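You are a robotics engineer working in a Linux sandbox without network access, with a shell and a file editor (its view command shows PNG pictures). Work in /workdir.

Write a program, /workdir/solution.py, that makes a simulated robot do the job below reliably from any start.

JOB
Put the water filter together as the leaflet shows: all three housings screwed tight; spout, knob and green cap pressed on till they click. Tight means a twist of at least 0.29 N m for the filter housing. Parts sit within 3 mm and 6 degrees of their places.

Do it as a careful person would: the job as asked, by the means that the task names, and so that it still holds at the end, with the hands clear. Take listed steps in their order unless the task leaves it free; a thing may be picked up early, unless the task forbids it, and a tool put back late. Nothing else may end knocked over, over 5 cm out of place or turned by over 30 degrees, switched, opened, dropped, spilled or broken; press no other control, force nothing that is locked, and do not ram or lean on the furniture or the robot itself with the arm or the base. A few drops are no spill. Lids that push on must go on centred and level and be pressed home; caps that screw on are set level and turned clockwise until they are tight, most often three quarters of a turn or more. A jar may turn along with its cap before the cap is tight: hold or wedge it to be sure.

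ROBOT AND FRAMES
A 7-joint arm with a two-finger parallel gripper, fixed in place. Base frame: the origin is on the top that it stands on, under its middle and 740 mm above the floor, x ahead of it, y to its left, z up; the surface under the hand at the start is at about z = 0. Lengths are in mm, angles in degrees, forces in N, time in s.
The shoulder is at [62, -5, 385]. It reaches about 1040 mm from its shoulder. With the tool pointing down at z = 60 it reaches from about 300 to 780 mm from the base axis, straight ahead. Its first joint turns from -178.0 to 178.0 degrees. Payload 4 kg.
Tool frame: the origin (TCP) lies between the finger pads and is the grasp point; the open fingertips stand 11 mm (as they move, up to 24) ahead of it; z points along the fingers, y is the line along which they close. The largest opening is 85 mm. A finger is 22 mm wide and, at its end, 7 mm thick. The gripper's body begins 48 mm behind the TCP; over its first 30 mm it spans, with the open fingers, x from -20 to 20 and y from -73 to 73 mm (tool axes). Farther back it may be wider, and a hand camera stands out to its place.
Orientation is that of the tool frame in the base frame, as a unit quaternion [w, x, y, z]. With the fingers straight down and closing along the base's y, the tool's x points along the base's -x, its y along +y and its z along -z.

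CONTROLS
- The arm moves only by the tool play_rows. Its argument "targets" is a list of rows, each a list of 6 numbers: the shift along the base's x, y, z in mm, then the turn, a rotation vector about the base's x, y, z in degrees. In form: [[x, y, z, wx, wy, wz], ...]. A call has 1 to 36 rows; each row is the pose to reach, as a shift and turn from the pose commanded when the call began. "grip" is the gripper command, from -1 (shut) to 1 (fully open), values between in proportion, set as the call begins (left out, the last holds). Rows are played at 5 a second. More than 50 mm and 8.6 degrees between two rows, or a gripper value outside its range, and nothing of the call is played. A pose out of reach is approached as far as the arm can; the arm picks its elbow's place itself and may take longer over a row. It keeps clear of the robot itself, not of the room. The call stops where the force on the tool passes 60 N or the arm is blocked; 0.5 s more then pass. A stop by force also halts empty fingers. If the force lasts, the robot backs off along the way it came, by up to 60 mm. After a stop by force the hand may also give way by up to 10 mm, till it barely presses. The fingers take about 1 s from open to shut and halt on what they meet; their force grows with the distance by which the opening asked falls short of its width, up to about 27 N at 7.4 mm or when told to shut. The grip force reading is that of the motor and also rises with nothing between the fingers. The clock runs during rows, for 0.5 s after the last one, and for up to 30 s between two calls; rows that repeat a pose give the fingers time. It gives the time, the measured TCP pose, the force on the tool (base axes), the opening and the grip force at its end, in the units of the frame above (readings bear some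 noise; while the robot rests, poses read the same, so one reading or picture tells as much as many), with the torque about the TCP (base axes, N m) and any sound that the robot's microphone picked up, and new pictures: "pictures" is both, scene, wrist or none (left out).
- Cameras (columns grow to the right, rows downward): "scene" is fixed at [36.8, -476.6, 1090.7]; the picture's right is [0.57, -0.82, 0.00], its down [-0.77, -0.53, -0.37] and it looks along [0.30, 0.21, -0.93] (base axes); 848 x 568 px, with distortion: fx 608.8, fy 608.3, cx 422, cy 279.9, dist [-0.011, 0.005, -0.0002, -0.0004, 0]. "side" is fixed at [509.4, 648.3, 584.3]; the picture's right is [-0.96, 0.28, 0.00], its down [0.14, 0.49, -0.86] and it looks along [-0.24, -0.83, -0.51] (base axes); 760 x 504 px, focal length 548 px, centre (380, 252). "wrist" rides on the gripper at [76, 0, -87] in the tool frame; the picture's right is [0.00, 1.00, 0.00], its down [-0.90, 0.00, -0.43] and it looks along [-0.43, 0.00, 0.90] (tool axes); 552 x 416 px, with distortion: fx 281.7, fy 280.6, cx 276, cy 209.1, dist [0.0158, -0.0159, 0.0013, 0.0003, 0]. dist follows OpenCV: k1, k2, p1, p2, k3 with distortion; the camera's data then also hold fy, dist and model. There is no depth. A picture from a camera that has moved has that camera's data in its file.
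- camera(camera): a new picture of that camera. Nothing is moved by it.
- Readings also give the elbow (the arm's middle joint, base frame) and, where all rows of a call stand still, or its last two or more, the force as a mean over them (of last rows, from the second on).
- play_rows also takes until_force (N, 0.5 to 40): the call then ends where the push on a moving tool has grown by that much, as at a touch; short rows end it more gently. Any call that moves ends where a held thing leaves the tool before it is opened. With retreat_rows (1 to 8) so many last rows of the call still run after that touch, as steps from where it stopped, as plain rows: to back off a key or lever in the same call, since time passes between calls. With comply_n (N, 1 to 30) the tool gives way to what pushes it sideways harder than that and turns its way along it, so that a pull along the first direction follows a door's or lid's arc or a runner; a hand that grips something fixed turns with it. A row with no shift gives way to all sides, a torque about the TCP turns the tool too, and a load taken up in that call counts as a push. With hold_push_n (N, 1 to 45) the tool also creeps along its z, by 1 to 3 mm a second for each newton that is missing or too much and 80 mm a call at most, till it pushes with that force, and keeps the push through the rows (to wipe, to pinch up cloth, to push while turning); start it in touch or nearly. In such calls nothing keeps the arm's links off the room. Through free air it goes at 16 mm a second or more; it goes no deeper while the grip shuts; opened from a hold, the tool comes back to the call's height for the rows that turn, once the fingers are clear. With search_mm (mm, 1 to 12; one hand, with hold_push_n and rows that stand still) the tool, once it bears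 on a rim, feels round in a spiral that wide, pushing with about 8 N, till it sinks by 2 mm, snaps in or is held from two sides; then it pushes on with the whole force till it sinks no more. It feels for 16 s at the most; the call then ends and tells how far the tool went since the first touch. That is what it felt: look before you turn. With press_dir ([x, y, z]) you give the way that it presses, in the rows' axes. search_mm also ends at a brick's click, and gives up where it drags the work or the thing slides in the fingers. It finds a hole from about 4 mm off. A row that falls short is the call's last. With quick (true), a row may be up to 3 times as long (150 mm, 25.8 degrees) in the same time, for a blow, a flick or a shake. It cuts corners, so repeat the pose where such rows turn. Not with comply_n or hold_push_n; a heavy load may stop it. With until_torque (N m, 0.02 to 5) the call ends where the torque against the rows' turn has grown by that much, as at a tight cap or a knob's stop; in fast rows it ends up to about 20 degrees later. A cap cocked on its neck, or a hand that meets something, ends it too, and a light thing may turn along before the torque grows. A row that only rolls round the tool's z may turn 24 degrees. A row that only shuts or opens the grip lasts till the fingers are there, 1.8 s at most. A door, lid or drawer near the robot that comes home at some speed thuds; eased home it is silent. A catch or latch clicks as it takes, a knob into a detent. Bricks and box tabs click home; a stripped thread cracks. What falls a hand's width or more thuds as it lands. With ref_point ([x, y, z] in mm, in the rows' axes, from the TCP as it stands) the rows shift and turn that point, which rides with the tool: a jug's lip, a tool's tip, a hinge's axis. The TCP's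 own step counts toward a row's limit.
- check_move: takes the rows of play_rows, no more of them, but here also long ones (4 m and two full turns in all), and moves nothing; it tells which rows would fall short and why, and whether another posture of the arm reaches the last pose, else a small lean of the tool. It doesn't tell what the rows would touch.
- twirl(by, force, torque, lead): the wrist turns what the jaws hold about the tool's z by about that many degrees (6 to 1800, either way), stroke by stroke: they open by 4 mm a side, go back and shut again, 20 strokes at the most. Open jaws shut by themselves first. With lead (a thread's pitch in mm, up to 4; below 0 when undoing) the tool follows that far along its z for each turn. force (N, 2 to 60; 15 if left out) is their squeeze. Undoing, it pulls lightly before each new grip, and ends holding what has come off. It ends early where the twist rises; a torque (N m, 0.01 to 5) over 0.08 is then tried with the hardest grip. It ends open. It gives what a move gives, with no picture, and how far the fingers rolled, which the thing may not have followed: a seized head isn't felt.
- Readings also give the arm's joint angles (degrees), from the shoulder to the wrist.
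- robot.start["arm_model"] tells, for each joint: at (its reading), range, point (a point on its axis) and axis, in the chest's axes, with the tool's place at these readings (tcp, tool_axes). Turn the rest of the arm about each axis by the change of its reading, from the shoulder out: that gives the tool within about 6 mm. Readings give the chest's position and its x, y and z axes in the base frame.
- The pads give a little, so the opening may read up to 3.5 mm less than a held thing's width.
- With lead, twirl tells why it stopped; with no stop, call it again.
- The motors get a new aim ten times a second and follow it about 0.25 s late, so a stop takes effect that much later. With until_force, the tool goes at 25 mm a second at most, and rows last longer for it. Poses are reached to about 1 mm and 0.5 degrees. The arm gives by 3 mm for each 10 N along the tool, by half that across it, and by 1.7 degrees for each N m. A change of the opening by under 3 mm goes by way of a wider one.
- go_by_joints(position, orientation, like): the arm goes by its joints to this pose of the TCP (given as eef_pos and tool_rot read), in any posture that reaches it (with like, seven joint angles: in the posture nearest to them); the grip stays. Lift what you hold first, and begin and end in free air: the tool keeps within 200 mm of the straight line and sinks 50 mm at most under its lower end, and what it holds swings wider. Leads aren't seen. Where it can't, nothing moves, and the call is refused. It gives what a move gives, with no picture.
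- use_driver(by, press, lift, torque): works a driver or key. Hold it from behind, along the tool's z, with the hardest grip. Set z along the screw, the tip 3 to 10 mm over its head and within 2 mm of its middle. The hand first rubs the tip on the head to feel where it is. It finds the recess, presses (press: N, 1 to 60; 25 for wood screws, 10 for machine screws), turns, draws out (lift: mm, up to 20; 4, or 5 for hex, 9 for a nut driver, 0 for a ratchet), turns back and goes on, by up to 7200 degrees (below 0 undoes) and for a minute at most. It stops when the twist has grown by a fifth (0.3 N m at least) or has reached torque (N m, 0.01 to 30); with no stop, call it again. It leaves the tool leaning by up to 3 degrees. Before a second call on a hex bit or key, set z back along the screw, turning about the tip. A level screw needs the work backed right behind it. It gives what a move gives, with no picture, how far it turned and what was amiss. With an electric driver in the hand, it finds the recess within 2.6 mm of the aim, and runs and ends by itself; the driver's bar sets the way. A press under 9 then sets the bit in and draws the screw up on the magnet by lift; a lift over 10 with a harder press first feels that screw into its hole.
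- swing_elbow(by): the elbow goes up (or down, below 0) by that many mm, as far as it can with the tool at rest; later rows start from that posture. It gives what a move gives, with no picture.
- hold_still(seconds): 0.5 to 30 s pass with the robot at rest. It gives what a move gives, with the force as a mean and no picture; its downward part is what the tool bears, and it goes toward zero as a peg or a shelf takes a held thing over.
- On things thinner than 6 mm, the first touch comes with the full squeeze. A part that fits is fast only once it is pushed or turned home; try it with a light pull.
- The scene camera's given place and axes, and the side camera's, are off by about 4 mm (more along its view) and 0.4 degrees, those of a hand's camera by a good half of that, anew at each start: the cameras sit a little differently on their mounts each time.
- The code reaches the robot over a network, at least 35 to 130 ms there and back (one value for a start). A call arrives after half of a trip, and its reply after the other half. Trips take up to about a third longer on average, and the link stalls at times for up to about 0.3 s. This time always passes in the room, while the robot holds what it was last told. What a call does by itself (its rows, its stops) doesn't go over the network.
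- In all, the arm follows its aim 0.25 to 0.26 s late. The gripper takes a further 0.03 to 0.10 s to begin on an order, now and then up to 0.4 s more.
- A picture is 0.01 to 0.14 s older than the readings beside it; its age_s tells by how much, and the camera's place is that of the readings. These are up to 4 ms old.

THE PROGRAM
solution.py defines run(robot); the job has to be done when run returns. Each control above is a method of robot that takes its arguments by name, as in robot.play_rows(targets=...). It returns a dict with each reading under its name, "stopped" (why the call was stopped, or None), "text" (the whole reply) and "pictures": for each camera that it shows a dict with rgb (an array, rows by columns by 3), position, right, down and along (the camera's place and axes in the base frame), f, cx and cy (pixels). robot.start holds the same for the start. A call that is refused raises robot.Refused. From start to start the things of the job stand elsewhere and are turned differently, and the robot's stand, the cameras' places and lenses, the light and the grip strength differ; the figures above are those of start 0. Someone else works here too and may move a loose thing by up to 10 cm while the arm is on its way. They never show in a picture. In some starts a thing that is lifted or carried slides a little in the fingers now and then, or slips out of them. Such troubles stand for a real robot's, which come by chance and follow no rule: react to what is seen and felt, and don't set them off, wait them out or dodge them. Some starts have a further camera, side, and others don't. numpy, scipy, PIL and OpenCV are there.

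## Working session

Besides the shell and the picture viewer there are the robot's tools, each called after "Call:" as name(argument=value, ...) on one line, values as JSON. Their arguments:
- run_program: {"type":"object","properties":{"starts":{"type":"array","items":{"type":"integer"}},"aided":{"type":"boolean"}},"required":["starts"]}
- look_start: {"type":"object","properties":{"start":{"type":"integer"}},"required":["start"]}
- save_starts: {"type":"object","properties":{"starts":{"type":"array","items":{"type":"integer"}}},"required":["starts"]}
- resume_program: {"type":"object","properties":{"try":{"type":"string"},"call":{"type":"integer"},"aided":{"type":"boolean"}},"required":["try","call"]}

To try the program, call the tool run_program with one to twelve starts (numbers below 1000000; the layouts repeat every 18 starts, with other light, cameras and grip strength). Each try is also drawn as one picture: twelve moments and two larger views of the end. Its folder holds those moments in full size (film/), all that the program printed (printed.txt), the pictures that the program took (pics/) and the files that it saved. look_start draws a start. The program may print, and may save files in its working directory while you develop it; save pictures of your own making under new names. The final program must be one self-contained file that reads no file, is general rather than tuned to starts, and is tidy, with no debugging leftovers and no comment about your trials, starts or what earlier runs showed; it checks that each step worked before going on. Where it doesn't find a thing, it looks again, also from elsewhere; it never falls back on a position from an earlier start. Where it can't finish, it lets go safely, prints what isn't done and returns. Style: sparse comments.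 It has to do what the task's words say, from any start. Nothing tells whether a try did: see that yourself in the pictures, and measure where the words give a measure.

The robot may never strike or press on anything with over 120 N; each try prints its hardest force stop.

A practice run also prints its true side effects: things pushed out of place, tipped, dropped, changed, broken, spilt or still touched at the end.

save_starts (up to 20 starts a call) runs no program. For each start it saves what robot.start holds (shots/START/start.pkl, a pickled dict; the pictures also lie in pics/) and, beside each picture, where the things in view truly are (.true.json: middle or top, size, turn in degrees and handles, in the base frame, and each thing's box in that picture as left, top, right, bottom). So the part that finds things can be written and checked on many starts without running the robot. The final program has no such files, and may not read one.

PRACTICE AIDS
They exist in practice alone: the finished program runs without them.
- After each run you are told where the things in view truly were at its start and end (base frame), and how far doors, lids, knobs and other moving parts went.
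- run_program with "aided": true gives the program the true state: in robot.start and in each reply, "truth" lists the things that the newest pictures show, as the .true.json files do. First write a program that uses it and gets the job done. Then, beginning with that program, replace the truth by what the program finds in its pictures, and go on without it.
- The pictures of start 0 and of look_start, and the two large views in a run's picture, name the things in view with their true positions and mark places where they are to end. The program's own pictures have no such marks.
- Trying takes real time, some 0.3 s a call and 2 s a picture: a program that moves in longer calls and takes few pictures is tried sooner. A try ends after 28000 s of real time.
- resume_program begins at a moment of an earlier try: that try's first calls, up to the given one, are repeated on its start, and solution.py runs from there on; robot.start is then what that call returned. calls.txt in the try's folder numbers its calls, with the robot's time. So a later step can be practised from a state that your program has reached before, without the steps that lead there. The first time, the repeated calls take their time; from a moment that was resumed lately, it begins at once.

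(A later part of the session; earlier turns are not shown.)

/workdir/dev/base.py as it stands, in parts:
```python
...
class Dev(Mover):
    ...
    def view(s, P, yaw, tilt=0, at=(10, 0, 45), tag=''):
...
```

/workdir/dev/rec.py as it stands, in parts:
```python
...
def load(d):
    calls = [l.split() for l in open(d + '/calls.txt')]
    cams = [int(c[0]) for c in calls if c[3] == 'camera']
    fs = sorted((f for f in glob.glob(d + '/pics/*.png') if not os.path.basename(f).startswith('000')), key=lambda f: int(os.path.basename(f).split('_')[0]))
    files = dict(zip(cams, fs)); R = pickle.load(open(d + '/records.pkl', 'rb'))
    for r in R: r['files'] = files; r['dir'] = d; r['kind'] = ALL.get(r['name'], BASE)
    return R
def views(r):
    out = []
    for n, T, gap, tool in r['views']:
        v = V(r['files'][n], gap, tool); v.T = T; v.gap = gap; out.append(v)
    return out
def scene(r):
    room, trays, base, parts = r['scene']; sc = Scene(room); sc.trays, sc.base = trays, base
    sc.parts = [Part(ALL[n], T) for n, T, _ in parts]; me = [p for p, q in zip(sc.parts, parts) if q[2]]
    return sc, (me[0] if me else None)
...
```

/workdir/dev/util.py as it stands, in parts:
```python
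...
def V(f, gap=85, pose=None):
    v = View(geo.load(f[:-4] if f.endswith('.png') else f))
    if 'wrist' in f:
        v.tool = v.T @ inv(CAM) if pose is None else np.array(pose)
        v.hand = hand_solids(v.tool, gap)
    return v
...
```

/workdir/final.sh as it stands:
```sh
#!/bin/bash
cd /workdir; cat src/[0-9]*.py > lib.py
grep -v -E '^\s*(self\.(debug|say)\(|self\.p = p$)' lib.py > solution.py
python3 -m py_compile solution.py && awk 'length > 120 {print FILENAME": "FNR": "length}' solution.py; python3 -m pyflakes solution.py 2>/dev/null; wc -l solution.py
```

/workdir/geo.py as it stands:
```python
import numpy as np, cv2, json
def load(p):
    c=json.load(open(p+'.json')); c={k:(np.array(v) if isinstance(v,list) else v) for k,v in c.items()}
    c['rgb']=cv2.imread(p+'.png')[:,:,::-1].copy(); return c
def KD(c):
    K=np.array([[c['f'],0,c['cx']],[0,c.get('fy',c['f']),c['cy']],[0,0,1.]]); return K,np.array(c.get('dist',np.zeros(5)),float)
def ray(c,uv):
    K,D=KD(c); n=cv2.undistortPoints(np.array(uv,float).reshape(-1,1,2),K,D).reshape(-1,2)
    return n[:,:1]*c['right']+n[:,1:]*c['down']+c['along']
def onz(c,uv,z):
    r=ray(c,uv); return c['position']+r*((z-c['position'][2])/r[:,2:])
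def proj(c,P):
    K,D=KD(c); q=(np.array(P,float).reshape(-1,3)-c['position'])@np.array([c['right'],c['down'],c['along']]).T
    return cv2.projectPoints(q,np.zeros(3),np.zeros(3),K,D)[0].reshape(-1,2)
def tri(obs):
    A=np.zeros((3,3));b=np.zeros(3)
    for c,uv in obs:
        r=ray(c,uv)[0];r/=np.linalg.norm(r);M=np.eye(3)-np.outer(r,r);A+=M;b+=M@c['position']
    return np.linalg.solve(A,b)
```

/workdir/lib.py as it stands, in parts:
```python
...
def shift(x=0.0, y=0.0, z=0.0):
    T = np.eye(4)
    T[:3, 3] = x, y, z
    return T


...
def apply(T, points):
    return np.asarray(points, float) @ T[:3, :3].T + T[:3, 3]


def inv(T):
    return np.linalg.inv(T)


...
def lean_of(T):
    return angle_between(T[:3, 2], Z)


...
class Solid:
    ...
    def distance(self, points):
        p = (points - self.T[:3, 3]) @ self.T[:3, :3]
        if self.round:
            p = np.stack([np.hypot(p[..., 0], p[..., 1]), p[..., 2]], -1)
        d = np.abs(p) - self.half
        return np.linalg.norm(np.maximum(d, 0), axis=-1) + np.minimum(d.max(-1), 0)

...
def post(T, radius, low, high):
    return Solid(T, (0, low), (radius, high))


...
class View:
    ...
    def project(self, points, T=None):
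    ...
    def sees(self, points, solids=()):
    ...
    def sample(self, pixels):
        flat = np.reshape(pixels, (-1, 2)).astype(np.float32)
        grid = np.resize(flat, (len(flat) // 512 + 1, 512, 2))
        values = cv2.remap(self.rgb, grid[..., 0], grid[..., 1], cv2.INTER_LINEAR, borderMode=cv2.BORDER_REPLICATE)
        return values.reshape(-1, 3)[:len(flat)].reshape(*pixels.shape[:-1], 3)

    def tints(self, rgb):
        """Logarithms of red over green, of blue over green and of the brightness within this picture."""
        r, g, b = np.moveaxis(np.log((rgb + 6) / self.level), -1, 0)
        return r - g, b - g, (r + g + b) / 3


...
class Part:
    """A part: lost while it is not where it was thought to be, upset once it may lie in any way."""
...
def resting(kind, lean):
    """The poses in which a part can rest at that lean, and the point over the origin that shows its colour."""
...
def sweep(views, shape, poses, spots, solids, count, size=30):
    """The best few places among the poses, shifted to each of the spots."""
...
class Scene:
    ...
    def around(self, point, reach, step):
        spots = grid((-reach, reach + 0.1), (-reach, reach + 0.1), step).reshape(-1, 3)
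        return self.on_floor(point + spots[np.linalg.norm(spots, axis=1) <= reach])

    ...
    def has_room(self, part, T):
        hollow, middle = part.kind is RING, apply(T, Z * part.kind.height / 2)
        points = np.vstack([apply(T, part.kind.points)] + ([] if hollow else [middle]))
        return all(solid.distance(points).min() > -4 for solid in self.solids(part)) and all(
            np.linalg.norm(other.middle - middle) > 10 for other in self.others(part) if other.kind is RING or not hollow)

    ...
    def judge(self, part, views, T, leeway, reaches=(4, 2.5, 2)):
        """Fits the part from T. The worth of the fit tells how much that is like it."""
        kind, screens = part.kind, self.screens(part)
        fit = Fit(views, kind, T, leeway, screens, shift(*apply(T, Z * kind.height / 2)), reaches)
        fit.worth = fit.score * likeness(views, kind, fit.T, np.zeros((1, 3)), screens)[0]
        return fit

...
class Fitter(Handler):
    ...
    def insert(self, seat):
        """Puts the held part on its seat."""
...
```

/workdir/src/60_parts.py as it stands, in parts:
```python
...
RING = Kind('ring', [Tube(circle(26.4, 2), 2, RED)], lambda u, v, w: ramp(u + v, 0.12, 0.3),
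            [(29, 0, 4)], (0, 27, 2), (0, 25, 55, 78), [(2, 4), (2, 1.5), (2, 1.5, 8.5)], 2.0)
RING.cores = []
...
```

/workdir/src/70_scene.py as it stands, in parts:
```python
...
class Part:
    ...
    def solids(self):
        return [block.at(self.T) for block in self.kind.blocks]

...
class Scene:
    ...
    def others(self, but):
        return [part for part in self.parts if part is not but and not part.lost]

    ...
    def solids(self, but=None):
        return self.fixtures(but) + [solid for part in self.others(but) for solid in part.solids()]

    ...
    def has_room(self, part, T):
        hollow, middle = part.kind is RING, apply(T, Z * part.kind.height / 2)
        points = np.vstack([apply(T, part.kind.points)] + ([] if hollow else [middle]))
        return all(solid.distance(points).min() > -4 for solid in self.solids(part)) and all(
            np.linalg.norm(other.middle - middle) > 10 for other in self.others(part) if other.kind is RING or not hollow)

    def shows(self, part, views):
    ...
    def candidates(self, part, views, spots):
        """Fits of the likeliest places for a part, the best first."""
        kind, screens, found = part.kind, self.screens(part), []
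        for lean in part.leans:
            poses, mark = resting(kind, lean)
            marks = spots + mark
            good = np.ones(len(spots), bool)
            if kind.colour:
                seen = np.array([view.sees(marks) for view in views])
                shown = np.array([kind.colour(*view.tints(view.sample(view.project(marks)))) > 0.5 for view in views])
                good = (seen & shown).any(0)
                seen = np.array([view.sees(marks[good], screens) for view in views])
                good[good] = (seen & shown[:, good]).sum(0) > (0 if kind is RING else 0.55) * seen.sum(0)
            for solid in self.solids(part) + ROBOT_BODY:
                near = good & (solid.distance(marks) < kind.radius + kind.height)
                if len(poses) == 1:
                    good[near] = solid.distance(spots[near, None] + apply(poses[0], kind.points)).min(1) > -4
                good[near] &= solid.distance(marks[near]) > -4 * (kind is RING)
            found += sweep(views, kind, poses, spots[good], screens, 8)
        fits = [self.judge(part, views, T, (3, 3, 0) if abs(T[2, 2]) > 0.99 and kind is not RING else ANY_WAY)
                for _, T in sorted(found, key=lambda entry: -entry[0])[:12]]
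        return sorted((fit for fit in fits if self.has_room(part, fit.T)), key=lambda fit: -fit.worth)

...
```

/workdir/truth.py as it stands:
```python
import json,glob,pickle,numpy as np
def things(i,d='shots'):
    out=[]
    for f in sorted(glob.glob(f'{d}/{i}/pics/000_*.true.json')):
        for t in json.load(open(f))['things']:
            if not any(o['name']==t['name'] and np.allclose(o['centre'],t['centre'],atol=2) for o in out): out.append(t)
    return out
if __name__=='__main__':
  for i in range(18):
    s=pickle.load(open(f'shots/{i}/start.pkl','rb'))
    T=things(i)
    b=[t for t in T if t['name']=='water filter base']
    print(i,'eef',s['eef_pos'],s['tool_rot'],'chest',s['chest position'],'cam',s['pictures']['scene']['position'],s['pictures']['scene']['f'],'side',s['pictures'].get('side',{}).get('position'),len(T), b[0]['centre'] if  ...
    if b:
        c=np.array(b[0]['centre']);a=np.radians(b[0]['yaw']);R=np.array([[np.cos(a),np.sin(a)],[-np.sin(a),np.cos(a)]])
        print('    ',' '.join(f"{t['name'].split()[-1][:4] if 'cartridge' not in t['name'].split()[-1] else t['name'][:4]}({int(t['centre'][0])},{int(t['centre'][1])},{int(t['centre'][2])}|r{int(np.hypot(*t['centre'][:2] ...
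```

```bash
cd /workdir && cat dev/util.py dev/data.py | head -70; cat > /tmp/t2.py <<'E'
import sys; sys.path.insert(0, '/workdir')
from dev.rec import *
import time
d = 'runs/054_start10816'
R = load(d); r = R[-1]; print(r['tag'], [v[0] for v in r['views']], r['files'])
sc, me = scene(r)
for p in sc.parts: print(p.kind.name, np.round(p.T[:3,3],1), round(lean_of(p.T)))
v = views(r)[0]; raw = V(r['files'][r['views'][0][0]]); mount = inv(raw.T) @ v.T; print(np.round(mount,3))
E
python3 /tmp/t2.py
```

```text
import sys; sys.path.insert(0,'/workdir')
from lib import *
import geo, glob, json
CAM = shift(76, 0, -87); CAM[:3, :3] = Rotation.from_matrix(np.transpose([[0,1,0],[-.9026,0,-.4305],[-.4305,0,.9026]])).as_matrix()
def V(f, gap=85, pose=None):
    v = View(geo.load(f[:-4] if f.endswith('.png') else f))
    if 'wrist' in f:
        v.tool = v.T @ inv(CAM) if pose is None else np.array(pose)
        v.hand = hand_solids(v.tool, gap)
    return v
def canvas(view, scale=2, gamma=.7):
    return cv2.resize((255*np.clip(view.rgb[:,:,::-1]/255,0,1)**gamma).astype(np.uint8),None,fx=scale,fy=scale,interpolation=cv2.INTER_CUBIC)
def draw(view, pts, col=(0,255,255), im=None, scale=2, r=12):
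    if im is None: im=canvas(view, scale)
    for p in pts:
        if np.isfinite(p).all() and np.abs(p).max()<5000: cv2.circle(im,tuple(np.round(((p+.5)*scale-.5)*16).astype(int).tolist()),r,col,-1,cv2.LINE_AA,4)
    return im
def overlay(view, shape, T, scale=2, im=None, solids=(), col=(0,255,255)):
    if im is None: im=canvas(view, scale)
    for k,P,n,c in shape.outlines(view,T,solids):
        draw(view,view.project(apply(T,P)),col,im,scale)
    return im
def crop(im, view, P, size, scale):
    c=((view.project(np.array(P,float))+.5)*scale).astype(int); im=cv2.copyMakeBorder(im,size,size,size,size,0); c=np.clip(c,0,np.array(im.shape[1::-1])-2*size)+size
    return im[c[1]-size//2:c[1]+size//2,c[0]-size//2:c[0]+size//2].copy()
def label(im, text):
    cv2.putText(im,str(text),(4,15),0,.45,(0,0,0),3); cv2.putText(im,str(text),(4,15),0,.45,(0,255,255),1); return im
def tile(ims,cols,out='/workdir/pics/a.png'):
    h=max(i.shape[0] for i in ims);w=max(i.shape[1] for i in ims)
    ims=[cv2.copyMakeBorder(i,0,h-i.shape[0],0,w-i.shape[1],0) for i in ims]
    while len(ims)%cols: ims.append(ims[0]*0)
    cv2.imwrite(out,np.vstack([np.hstack(ims[i:i+cols]) for i in range(0,len(ims),cols)]))
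from dev.util import *
from truth import things
import pickle, os
def runs(pat='runs/01[01]_start*'):
    out = []
    for d in sorted(glob.glob(pat), key=lambda d: int(d.split('start')[1])):
        s = int(d.split('start')[1]); T = things(s % 18)
        log = json.load(open(d + '/log.json'))
        fs = [f for f in sorted(glob.glob(d + '/pics/*.png')) if not os.path.basename(f).startswith('000')]
        R = [t for t in T if t['name'] == 'sealing ring']
        F = shift(*np.mean([t['centre'][:2] for t in R], 0)) @ turn(Z, R[0]['yaw'] + 90)
        out.append(dict(dir=d, start=s, things=T, F=F, log=log, files=fs))
    return out
def key(t):
    return [k for k in ('vent', 'knob', 'stopper', 'sediment', 'carbon', 'mineral', 'housing', 'spout', 'ring', 'base') if k in t['name']][0]
def calibrated(pat='runs/01[01]_start*'):
    """runs with views (mount-corrected), base pose"""
    R = runs(pat)
    for r in R:
        t = [t for t in r['things'] if key(t) == 'base'][0]
        B0 = shift(*t['centre'][:2]) @ turn(Z, t['yaw']) @ shift(y=-9.5)
        r['views'] = [V(f, 85) for f in r['files']]
        for v, l in zip(r['views'], r['log']): v.tag = l['tag']
        f = Fit([v for v in r['views'] if v.tag != 'scene'], BASE, B0, (10, 10, 0, 0, 0, 5, 2, 2, 2, .3, .3, .3))
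        r['B'], r['mount'], r['fit'] = f.T, f.mount, f
        for v in r['views']:
            if v.tag != 'scene': v.T = v.T @ f.mount
    return R
def tpose(t):
    return shift(*t['centre'][:2], t['foot_top_z'][0]) @ turn(Z, t['yaw'])
np.set_printoptions(suppress=True, linewidth=200)
KINDS = dict(housing=HOUSING, mineral=MINERAL, carbon=CARBON, stopper=STOPPER, vent=CAP, ring=RING, spout=SPOUT, sediment=SEDIMENT, knob=KNOB)
def dd(A, B):
    D = inv(A) @ B; return np.round([*D[:2, 3], heading(D[:3, 0])], 1)
base [48, 50] {2: 'runs/054_start10816/pics/003_wrist.png', 3: 'runs/054_start10816/pics/004_scene.png', 5: 'runs/054_start10816/pics/006_wrist.png', 7: 'runs/054_start10816/pics/009_wrist.png', 9: 'runs/054_start10816/pics/011_wrist.png', 11: 'runs/054_start10816/pics/013_wrist.png', 13: 'runs/054_start10816/pics/016_wrist.png', 15: 'runs/054_start10816/pics/019_wrist.png', 17: 'runs/054_start10816/pics/022_wrist.png', 19: 'runs/054_start10816/pics/025_wrist.png', 21: 'runs/054_start10816/pics/028_wrist.png', 24: 'runs/054_start10816/pics/032_wrist.png', 38: 'runs/054_start10816/pics/050_wrist.png', 40: 'runs/054_start10816/pics/052_wrist.png', 44: 'runs/054_start10816/pics/057_wrist.png', 48: 'runs/054_start10816/pics/062_wrist.png', 50: 'runs/054_start10816/pics/065_wrist.png', 53: 'runs/054_start10816/pics/069_wrist.png', 55: 'runs/054_start10816/pics/071_wrist.png', 57: 'runs/054_start10816/pics/074_wrist.png', 59: 'runs/054_start10816/pics/077_wrist.png', 61: 'runs/054_start10816/pics/079_wrist.png', 63: 'runs/054_start10816/pics/082_wrist.png', 65: 'runs/054_start10816/pics/084_wrist.png', 67: 'runs/054_start10816/pics/086_wrist.png', 69: 'runs/054_start10816/pics/089_wrist.png', 72: 'runs/054_start10816/pics/093_wrist.png', 74: 'runs/054_start10816/pics/096_wrist.png',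 77: 'runs/054_start10816/pics/099_wrist.png', 80: 'runs/054_start10816/pics/102_wrist.png', 83: 'runs/054_start10816/pics/106_wrist.png', 87: 'runs/054_start10816/pics/110_wrist.png', 92: 'runs/054_start10816/pics/116_wrist.png'}
ring [646.7 337.6  12. ] 0
ring [703.8 395.   12. ] 0
spout [ 266.  -163.5    3. ] 1
housing [  76.9 -306.6    0. ] 0
housing [ 377.2 -222.6    4. ] 0
housing [ 409.6 -470.4    0. ] 0
mineral cartridge [804.7 218.4   4. ] 0
carbon cartridge [726.8 290.7   4. ] 0
stopper [370.6 211.1   0. ] 0
stopper [661.  230.9   6. ] 41
stopper [605.8 488.8   0. ] 0
vent cap [379.   85.3   0. ] 0
sediment cartridge [876.5 163.4   0. ] 0
knob [ 335.3 -151.5    4. ] 0
[[ 1.     0.001  0.003 -0.438]
 [-0.001  1.    -0.003 -0.144]
 [-0.003  0.003  1.     5.418]
 [ 0.     0.     0.     1.   ]]
```

```bash
cd /workdir && cat > /tmp/t2.py <<'E'
import sys; sys.path.insert(0, '/workdir')
from dev.rec import *
import time
d = 'runs/054_start10816'
R = load(d); r = R[-1]
sc, me = scene(r)
v = views(r)[0]; raw = V(r['files'][r['views'][0][0]]); mount = inv(raw.T) @ v.T
def W(n):
    v = V(f'{d}/pics/{n:03d}_wrist.png'); v.T = v.T @ mount; return v
part = Part(RING, shift(696,297,4), lost=True); part.upset = True; sc.parts.append(part)
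vs = [W(69), W(71)]
spots = sc.around(np.array([696,297,0.]), 130, 3)
kind, screens = RING, sc.screens(part)
for lean in (0,25,55,67,78):
    poses, mark = resting(kind, lean)
    marks = spots + mark
    seen = np.array([view.sees(marks) for view in vs])
    shown = np.array([kind.colour(*view.tints(view.sample(view.project(marks)))) > 0.5 for view in vs])
    good = (seen & shown).any(0)
    seen = np.array([view.sees(marks[good], screens) for view in vs])
    good[good] = (seen & shown[:, good]).sum(0) > 0
    print(lean, mark, good.sum())
    for s, T in sweep(vs, kind, poses, spots[good], screens, 8):
        f = sc.judge(part, vs, T, ANY_WAY)
        print('   ', round(s,2), np.round(apply(T, 2*Z)), '->', np.round(apply(f.T, 2*Z),1), round(lean_of(f.T)), round(f.worth,2), sc.has_room(part, f.T))
E
python3 /tmp/t2.py
```

```text
0 [0. 0. 6.] 345
    0.91 [704. 395.  14.] -> [703.4 393.7  15.5] 1 0.91 False
    0.89 [647. 338.  14.] -> [646.4 336.7  15.9] 1 0.91 False
    0.83 [647. 338.  10.] -> [646.2 337.1  14.2] 1 0.89 False
    0.83 [704. 395.  10.] -> [703.5 394.2  14.1] 2 0.91 False
    0.76 [704. 398.   6.] -> [703.8 395.4  11.1] 3 0.82 False
    0.72 [644. 338.  10.] -> [646.2 337.   14.4] 2 0.9 False
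    0.71 [647. 338.   6.] -> [646.  337.8  11.2] 3 0.75 False
    0.7 [644. 338.  14.] -> [646.3 336.7  15.8] 1 0.91 False
25 [ 0.          0.         25.47923823] 384
    0.89 [647. 335.  18.] -> [647.  335.9  17.1] 21 0.74 False
    0.87 [647. 335.  18.] -> [646.8 335.9  17. ] 21 0.76 False
    0.87 [646. 336.  18.] -> [647.  335.9  17.3] 21 0.74 False
    0.86 [647. 335.  18.] -> [647.1 336.   17.3] 21 0.73 False
    0.83 [647. 335.  18.] -> [646.7 335.9  17. ] 19 0.76 False
    0.83 [647. 335.  18.] -> [646.5 336.   17. ] 14 0.78 False
    0.78 [647. 335.  18.] -> [646.3 336.1  17.1] 11 0.83 False
    0.77 [647. 335.  18.] -> [647.1 336.1  17.2] 20 0.75 False
55 [ 0.          0.         47.01966735] 412
    0.62 [647. 332.  29.] -> [647.  330.9  27.5] 47 0.42 True
    0.57 [648. 329.  29.] -> [647.2 330.6  28.1] 46 0.44 True
    0.54 [704. 389.  29.] -> [702.8 388.5  28.4] 43 0.48 True
    0.53 [699. 385.  29.] -> [700.5 385.2  27.8] 58 0.41 True
    0.52 [700. 383.  29.] -> [700.7 384.4  28.7] 58 0.52 True
    0.51 [702. 389.  29.] -> [702.9 388.6  28.4] 43 0.48 True
    0.5 [646. 332.  29.] -> [646.7 330.9  27.5] 46 0.43 True
    0.47 [648. 334.  29.] -> [647.  332.6  27.8] 50 0.17 True
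67 [ 0.          0.         52.32973405] 401
    0.91 [695. 298.  31.] -> [695.7 298.   32.2] 67 0.91 True
    0.6 [701. 382.  31.] -> [700.7 383.5  30.5] 64 0.4 True
    0.59 [698. 297.  31.] -> [697.  297.2  31.7] 66 0.34 True
    0.56 [699. 298.  31.] -> [697.4 297.4  30.9] 69 0.36 True
    0.53 [701. 381.  31.] -> [701.  383.3  31.1] 64 0.32 True
    0.52 [699. 383.  31.] -> [699.9 383.8  30.6] 65 0.31 True
    0.45 [641. 336.  31.] -> [641.8 336.1  31.4] 63 0.12 True
    0.44 [642. 337.  31.] -> [642.7 337.   31.4] 63 0.12 True
78 [ 0.          0.         55.19208902] 406
    0.45 [678. 392.  33.] -> [677.3 392.4  32.9] 78 0.1 True
    0.45 [700. 384.  33.] -> [700.3 383.3  31.4] 68 0.31 True
    0.44 [699. 296.  33.] -> [695.6 297.9  32.8] 67 0.91 True
    0.44 [672. 383.  33.] -> [672.7 382.5  32.8] 80 0.13 True
    0.42 [621. 324.  33.] -> [619.5 324.   32.7] 76 0.14 True
    0.42 [630. 322.  33.] -> [628.7 320.7  33. ] 79 0.05 True
    0.42 [624. 330.  33.] -> [621.9 330.9  32.9] 76 0.14 True
    0.42 [701. 384.  33.] -> [700.8 384.3  31.3] 71 0.2 True
```

```bash
cd /workdir && sed -n 1,70p src/50_view.py && python3 - <<'E'
import re
p='src/70_scene.py'; s=open(p).read()
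s=s.replace("""        kind, screens, found = part.kind, self.screens(part), []
        for lean in part.leans:""","""        kind, screens, found = part.kind, self.screens(part), []
        known = [post(other.T, 32, -2, 6) for other in self.others(part) if other.kind is kind is RING]
        for lean in part.leans:""")
s=s.replace("""                seen = np.array([view.sees(marks) for view in views])
""","""                seen = np.array([view.sees(2 * marks - view.eye, known) for view in views])
""")
s=s.replace("""        return all(solid.distance(points).min() > -4 for solid in self.solids(part)) and all(
            np.linalg.norm(other.middle - middle) > 10 for other in self.others(part) if other.kind is RING or not hollow)
""","""        rivals = [other for other in self.others(part) if other.kind is RING or not hollow]
        return (all(solid.distance(points).min() > -4 for solid in self.solids(part))
                and all(np.linalg.norm(other.middle - middle) > 10 for other in rivals))
""")
open(p,'w').write(s)
p='src/60_parts.py'; s=open(p).read()
s=s.replace("(0, 25, 55, 78)","(0, 25, 50, 65, 78)")
open(p,'w').write(s)
E
./final.sh
cat > /tmp/t3.py <<'E'
import sys; sys.path.insert(0, '/workdir')
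from dev.rec import *
import time
d = 'runs/054_start10816'
R = load(d); r = R[-1]
sc, me = scene(r)
v = views(r)[0]; raw = V(r['files'][r['views'][0][0]]); mount = inv(raw.T) @ v.T
def W(n):
    v = V(f'{d}/pics/{n:03d}_wrist.png'); v.T = v.T @ mount; return v
part = Part(RING, shift(696,297,4), lost=True); part.upset = True; sc.parts.append(part)
t0 = time.time()
for f in sc.candidates(part, [W(69), W(71)], sc.around(np.array([696,297,0.]), 130, 3))[:3]:
    print(np.round(apply(f.T, 2*Z),1), round(lean_of(f.T)), round(f.worth,2), round(time.time()-t0,1))
for d in sorted(glob.glob('runs/05[14]_start*')):
    R = load(d); seen = set()
    for i, r in enumerate(R):
        if r['tag'] != 'again' or r['name'] != 'ring': continue
        key = tuple(v[0] for v in r['views'])
        if key in seen: continue
        seen.add(key)
        nxt = next((q for q in R[i:] if q['tag'] == 'inspect'), None)
        sc, me = scene(r); me.upset = me.lost = True; T0 = me.T
        t0 = time.time()
        fits = sc.candidates(me, views(r), sc.around(me.middle * [1,1,0], 130, 3))
        f = fits[0] if fits else None
        print(d[5:], key, 'old', np.round(apply(T0, 2*Z)), round(lean_of(T0)), 'new', f and (np.round(apply(f.T, 2*Z)), round(lean_of(f.T)), round(f.worth, 2)), round(time.time()-t0,1))
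E
python3 /tmp/t3.py
```

```text
# ---------------------------------------------------------------- pictures

RAY = np.linspace(0, 1, 30)[:, None]


def camera_pose(picture):
    T = shift(*picture['position'])
    T[:3, :3] = Rotation.from_matrix(np.transpose([picture['right'], picture['down'], picture['along']])).as_matrix()
    return T


class View:
    """A picture with its camera, and what of the hand is in the way."""

    def __init__(self, picture, hand=()):
        self.rgb = cv2.GaussianBlur(picture['rgb'] * np.float32([1, 1, 1.06]), (0, 0), 0.6)
        self.level = np.percentile(self.rgb[::4, ::4].mean(2), 70)
        self.T = camera_pose(picture)
        self.hand = list(hand)
        self.focal = np.array([picture['f'], picture.get('fy', picture['f'])])
        self.centre = np.array([picture['cx'], picture['cy']]) - 0.5
        self.dist = np.array(picture.get('dist', np.zeros(5)), float)

    @property
    def eye(self):
        return self.T[:3, 3]

    def project(self, points, T=None):
        T = self.T if T is None else T
        p = (np.asarray(points, float) - T[:3, 3]) @ T[:3, :3]
        depth = np.maximum(p[..., 2], 1)
        x, y = np.clip(p[..., 0] / depth, -30, 30), np.clip(p[..., 1] / depth, -30, 30)
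        k1, k2, p1, p2, k3 = self.dist
        r2 = np.minimum(x * x + y * y, 2)
        gain = 1 + r2 * (k1 + r2 * (k2 + r2 * k3))
        bent = np.stack([x * gain + 2 * p1 * x * y + p2 * (r2 + 2 * x * x),
                         y * gain + 2 * p2 * x * y + p1 * (r2 + 2 * y * y)], -1)
        return bent * self.focal + self.centre

    def sees(self, points, solids=()):
        pixels = self.project(points)
        seen = ((pixels > 4) & (pixels < np.array(self.rgb.shape[1::-1]) - 5)).all(-1)
        solids = [*self.hand, *solids]
        if seen.any() and solids:
            middle = points[seen].mean(0)
            spread = np.linalg.norm(points[seen] - middle, axis=1).max()
            ray = middle + RAY * (self.eye - middle)
            width = (1 - RAY) * spread + np.linalg.norm(ray[1] - ray[0]) / 2
            gaps = np.linalg.norm(ray[:, None] - [solid.T[:3, 3] for solid in solids], axis=2) - width
            for solid, gap in zip(solids, gaps.min(0)):
                if gap < solid.reach and (solid.distance(ray) < width[:, 0]).any():
                    seen[seen] = ~solid.hides(points[seen], self.eye)
        return seen

    def sample(self, pixels):
        flat = np.reshape(pixels, (-1, 2)).astype(np.float32)
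        grid = np.resize(flat, (len(flat) // 512 + 1, 512, 2))
        values = cv2.remap(self.rgb, grid[..., 0], grid[..., 1], cv2.INTER_LINEAR, borderMode=cv2.BORDER_REPLICATE)
        return values.reshape(-1, 3)[:len(flat)].reshape(*pixels.shape[:-1], 3)

    def tints(self, rgb):
        """Logarithms of red over green, of blue over green and of the brightness within this picture."""
        r, g, b = np.moveaxis(np.log((rgb + 6) / self.level), -1, 0)
        return r - g, b - g, (r + g + b) / 3


def ramp(x, low, high):
    return np.clip((x - low) / (high - low), 0, 1)
1827 solution.py
[695.7 298.   32.1] 67 0.91 1.0
[695.7 298.   32.2] 67 0.91 1.0
[695.6 297.9  32.8] 67 0.91 1.0
051_start10801 (46, 48) old [330.  76.  14.] 14 new (array([330.,  76.,  14.]), 14, np.float64(0.91)) 1.4
051_start10803 (50, 52) old [520.  -9.  12.] 16 new (array([520.,  -9.,  12.]), 16, np.float64(0.9)) 1.5
051_start10806 (45, 47) old [377. 456.  12.] 13 new (array([378., 456.,  13.]), 19, np.float64(0.91)) 1.3
051_start10807 (55, 57) old [285.   6.  11.] 15 new (array([285.,   6.,  11.]), 15, np.float64(0.91)) 1.5Traceback (most recent call last):
  File "/tmp/t3.py", line 15, in <module>
    R = load(d); seen = set()
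  File "/workdir/dev/rec.py", line 7, in load
    files = dict(zip(cams, fs)); R = pickle.load(open(d + '/records.pkl', 'rb'))
                                                 ~~~~^^^^^^^^^^^^^^^^^^^^^^^^^^
FileNotFoundError: [Errno 2] No such file or directory: 'runs/051_start10815/records.pkl'
```

```bash
cd /workdir && sed -i "s|for d in sorted(glob.glob('runs/05\[14\]_start\*')):|for d in sorted(glob.glob('runs/054_start*')):|" /tmp/t3.py && python3 /tmp/t3.py | sed 's/np.float64//; s/array//g'
```

```text
[695.7 298.   32.1] 67 0.91 0.9
[695.7 298.   32.2] 67 0.91 0.9
[695.6 297.9  32.8] 67 0.91 0.9
054_start10801 (49, 51) old [447. 111.  31.] 70 new (([447., 111.,  31.]), 70, (0.9)) 0.9
054_start10801 (92, 94) old [ 336. -221.   50.] 13 new (([ 336., -221.,   50.]), 13, (0.91)) 1.0
054_start10801 (126, 128) old [256. 151.  12.] 6 new (([256., 151.,  12.]), 6, (0.91)) 1.0
054_start10803 (56, 58) old [560.  48.  31.] 69 new (([560.,  48.,  31.]), 69, (0.91)) 0.9
054_start10803 (128, 130) old [489.  29.  14.] 22 new (([489.,  29.,  14.]), 22, (0.91)) 1.0
054_start10806 (59, 61) old [-15. 648.  29.] 81 new (([-13., 652.,  28.]), 70, (0.81)) 0.7
054_start10806 (98, 100) old [316. 321.  50.] 12 new (([316., 321.,  50.]), 12, (0.91)) 1.1
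054_start10806 (132, 134) old [296. 325.  58.] 8 new (([296., 325.,  58.]), 8, (0.89)) 1.1
054_start10806 (203, 205) old [103. 403.   4.] 0 new (([103., 403.,   4.]), 0, (0.91)) 0.9
054_start10807 (56, 58) old [502.  88.  29.] 70 new (([502.,  88.,  29.]), 70, (0.91)) 1.0
054_start10807 (107, 109) old [ 264. -263.   25.] 54 new (([ 264., -263.,   25.]), 54, (0.91)) 1.5
054_start10807 (146, 148) old [ 315. -174.   56.] 4 new (([ 315., -174.,   56.]), 3, (0.91)) 1.3
054_start10815 (51, 53) old [345. 614.  30.] 66 new (([345., 613.,  31.]), 67, (0.91)) 0.7
054_start10815 (93, 96) old [341. 292.  52.] 20 new (([341., 292.,  52.]), 20, (0.9)) 1.2
054_start10815 (131, 134) old [359. 317.  54.] 24 new (([359., 317.,  54.]), 24, (0.87)) 1.3
054_start10815 (175, 178) old [340. 300.  52.] 20 new (([340., 300.,  53.]), 20, (0.89)) 1.2
```

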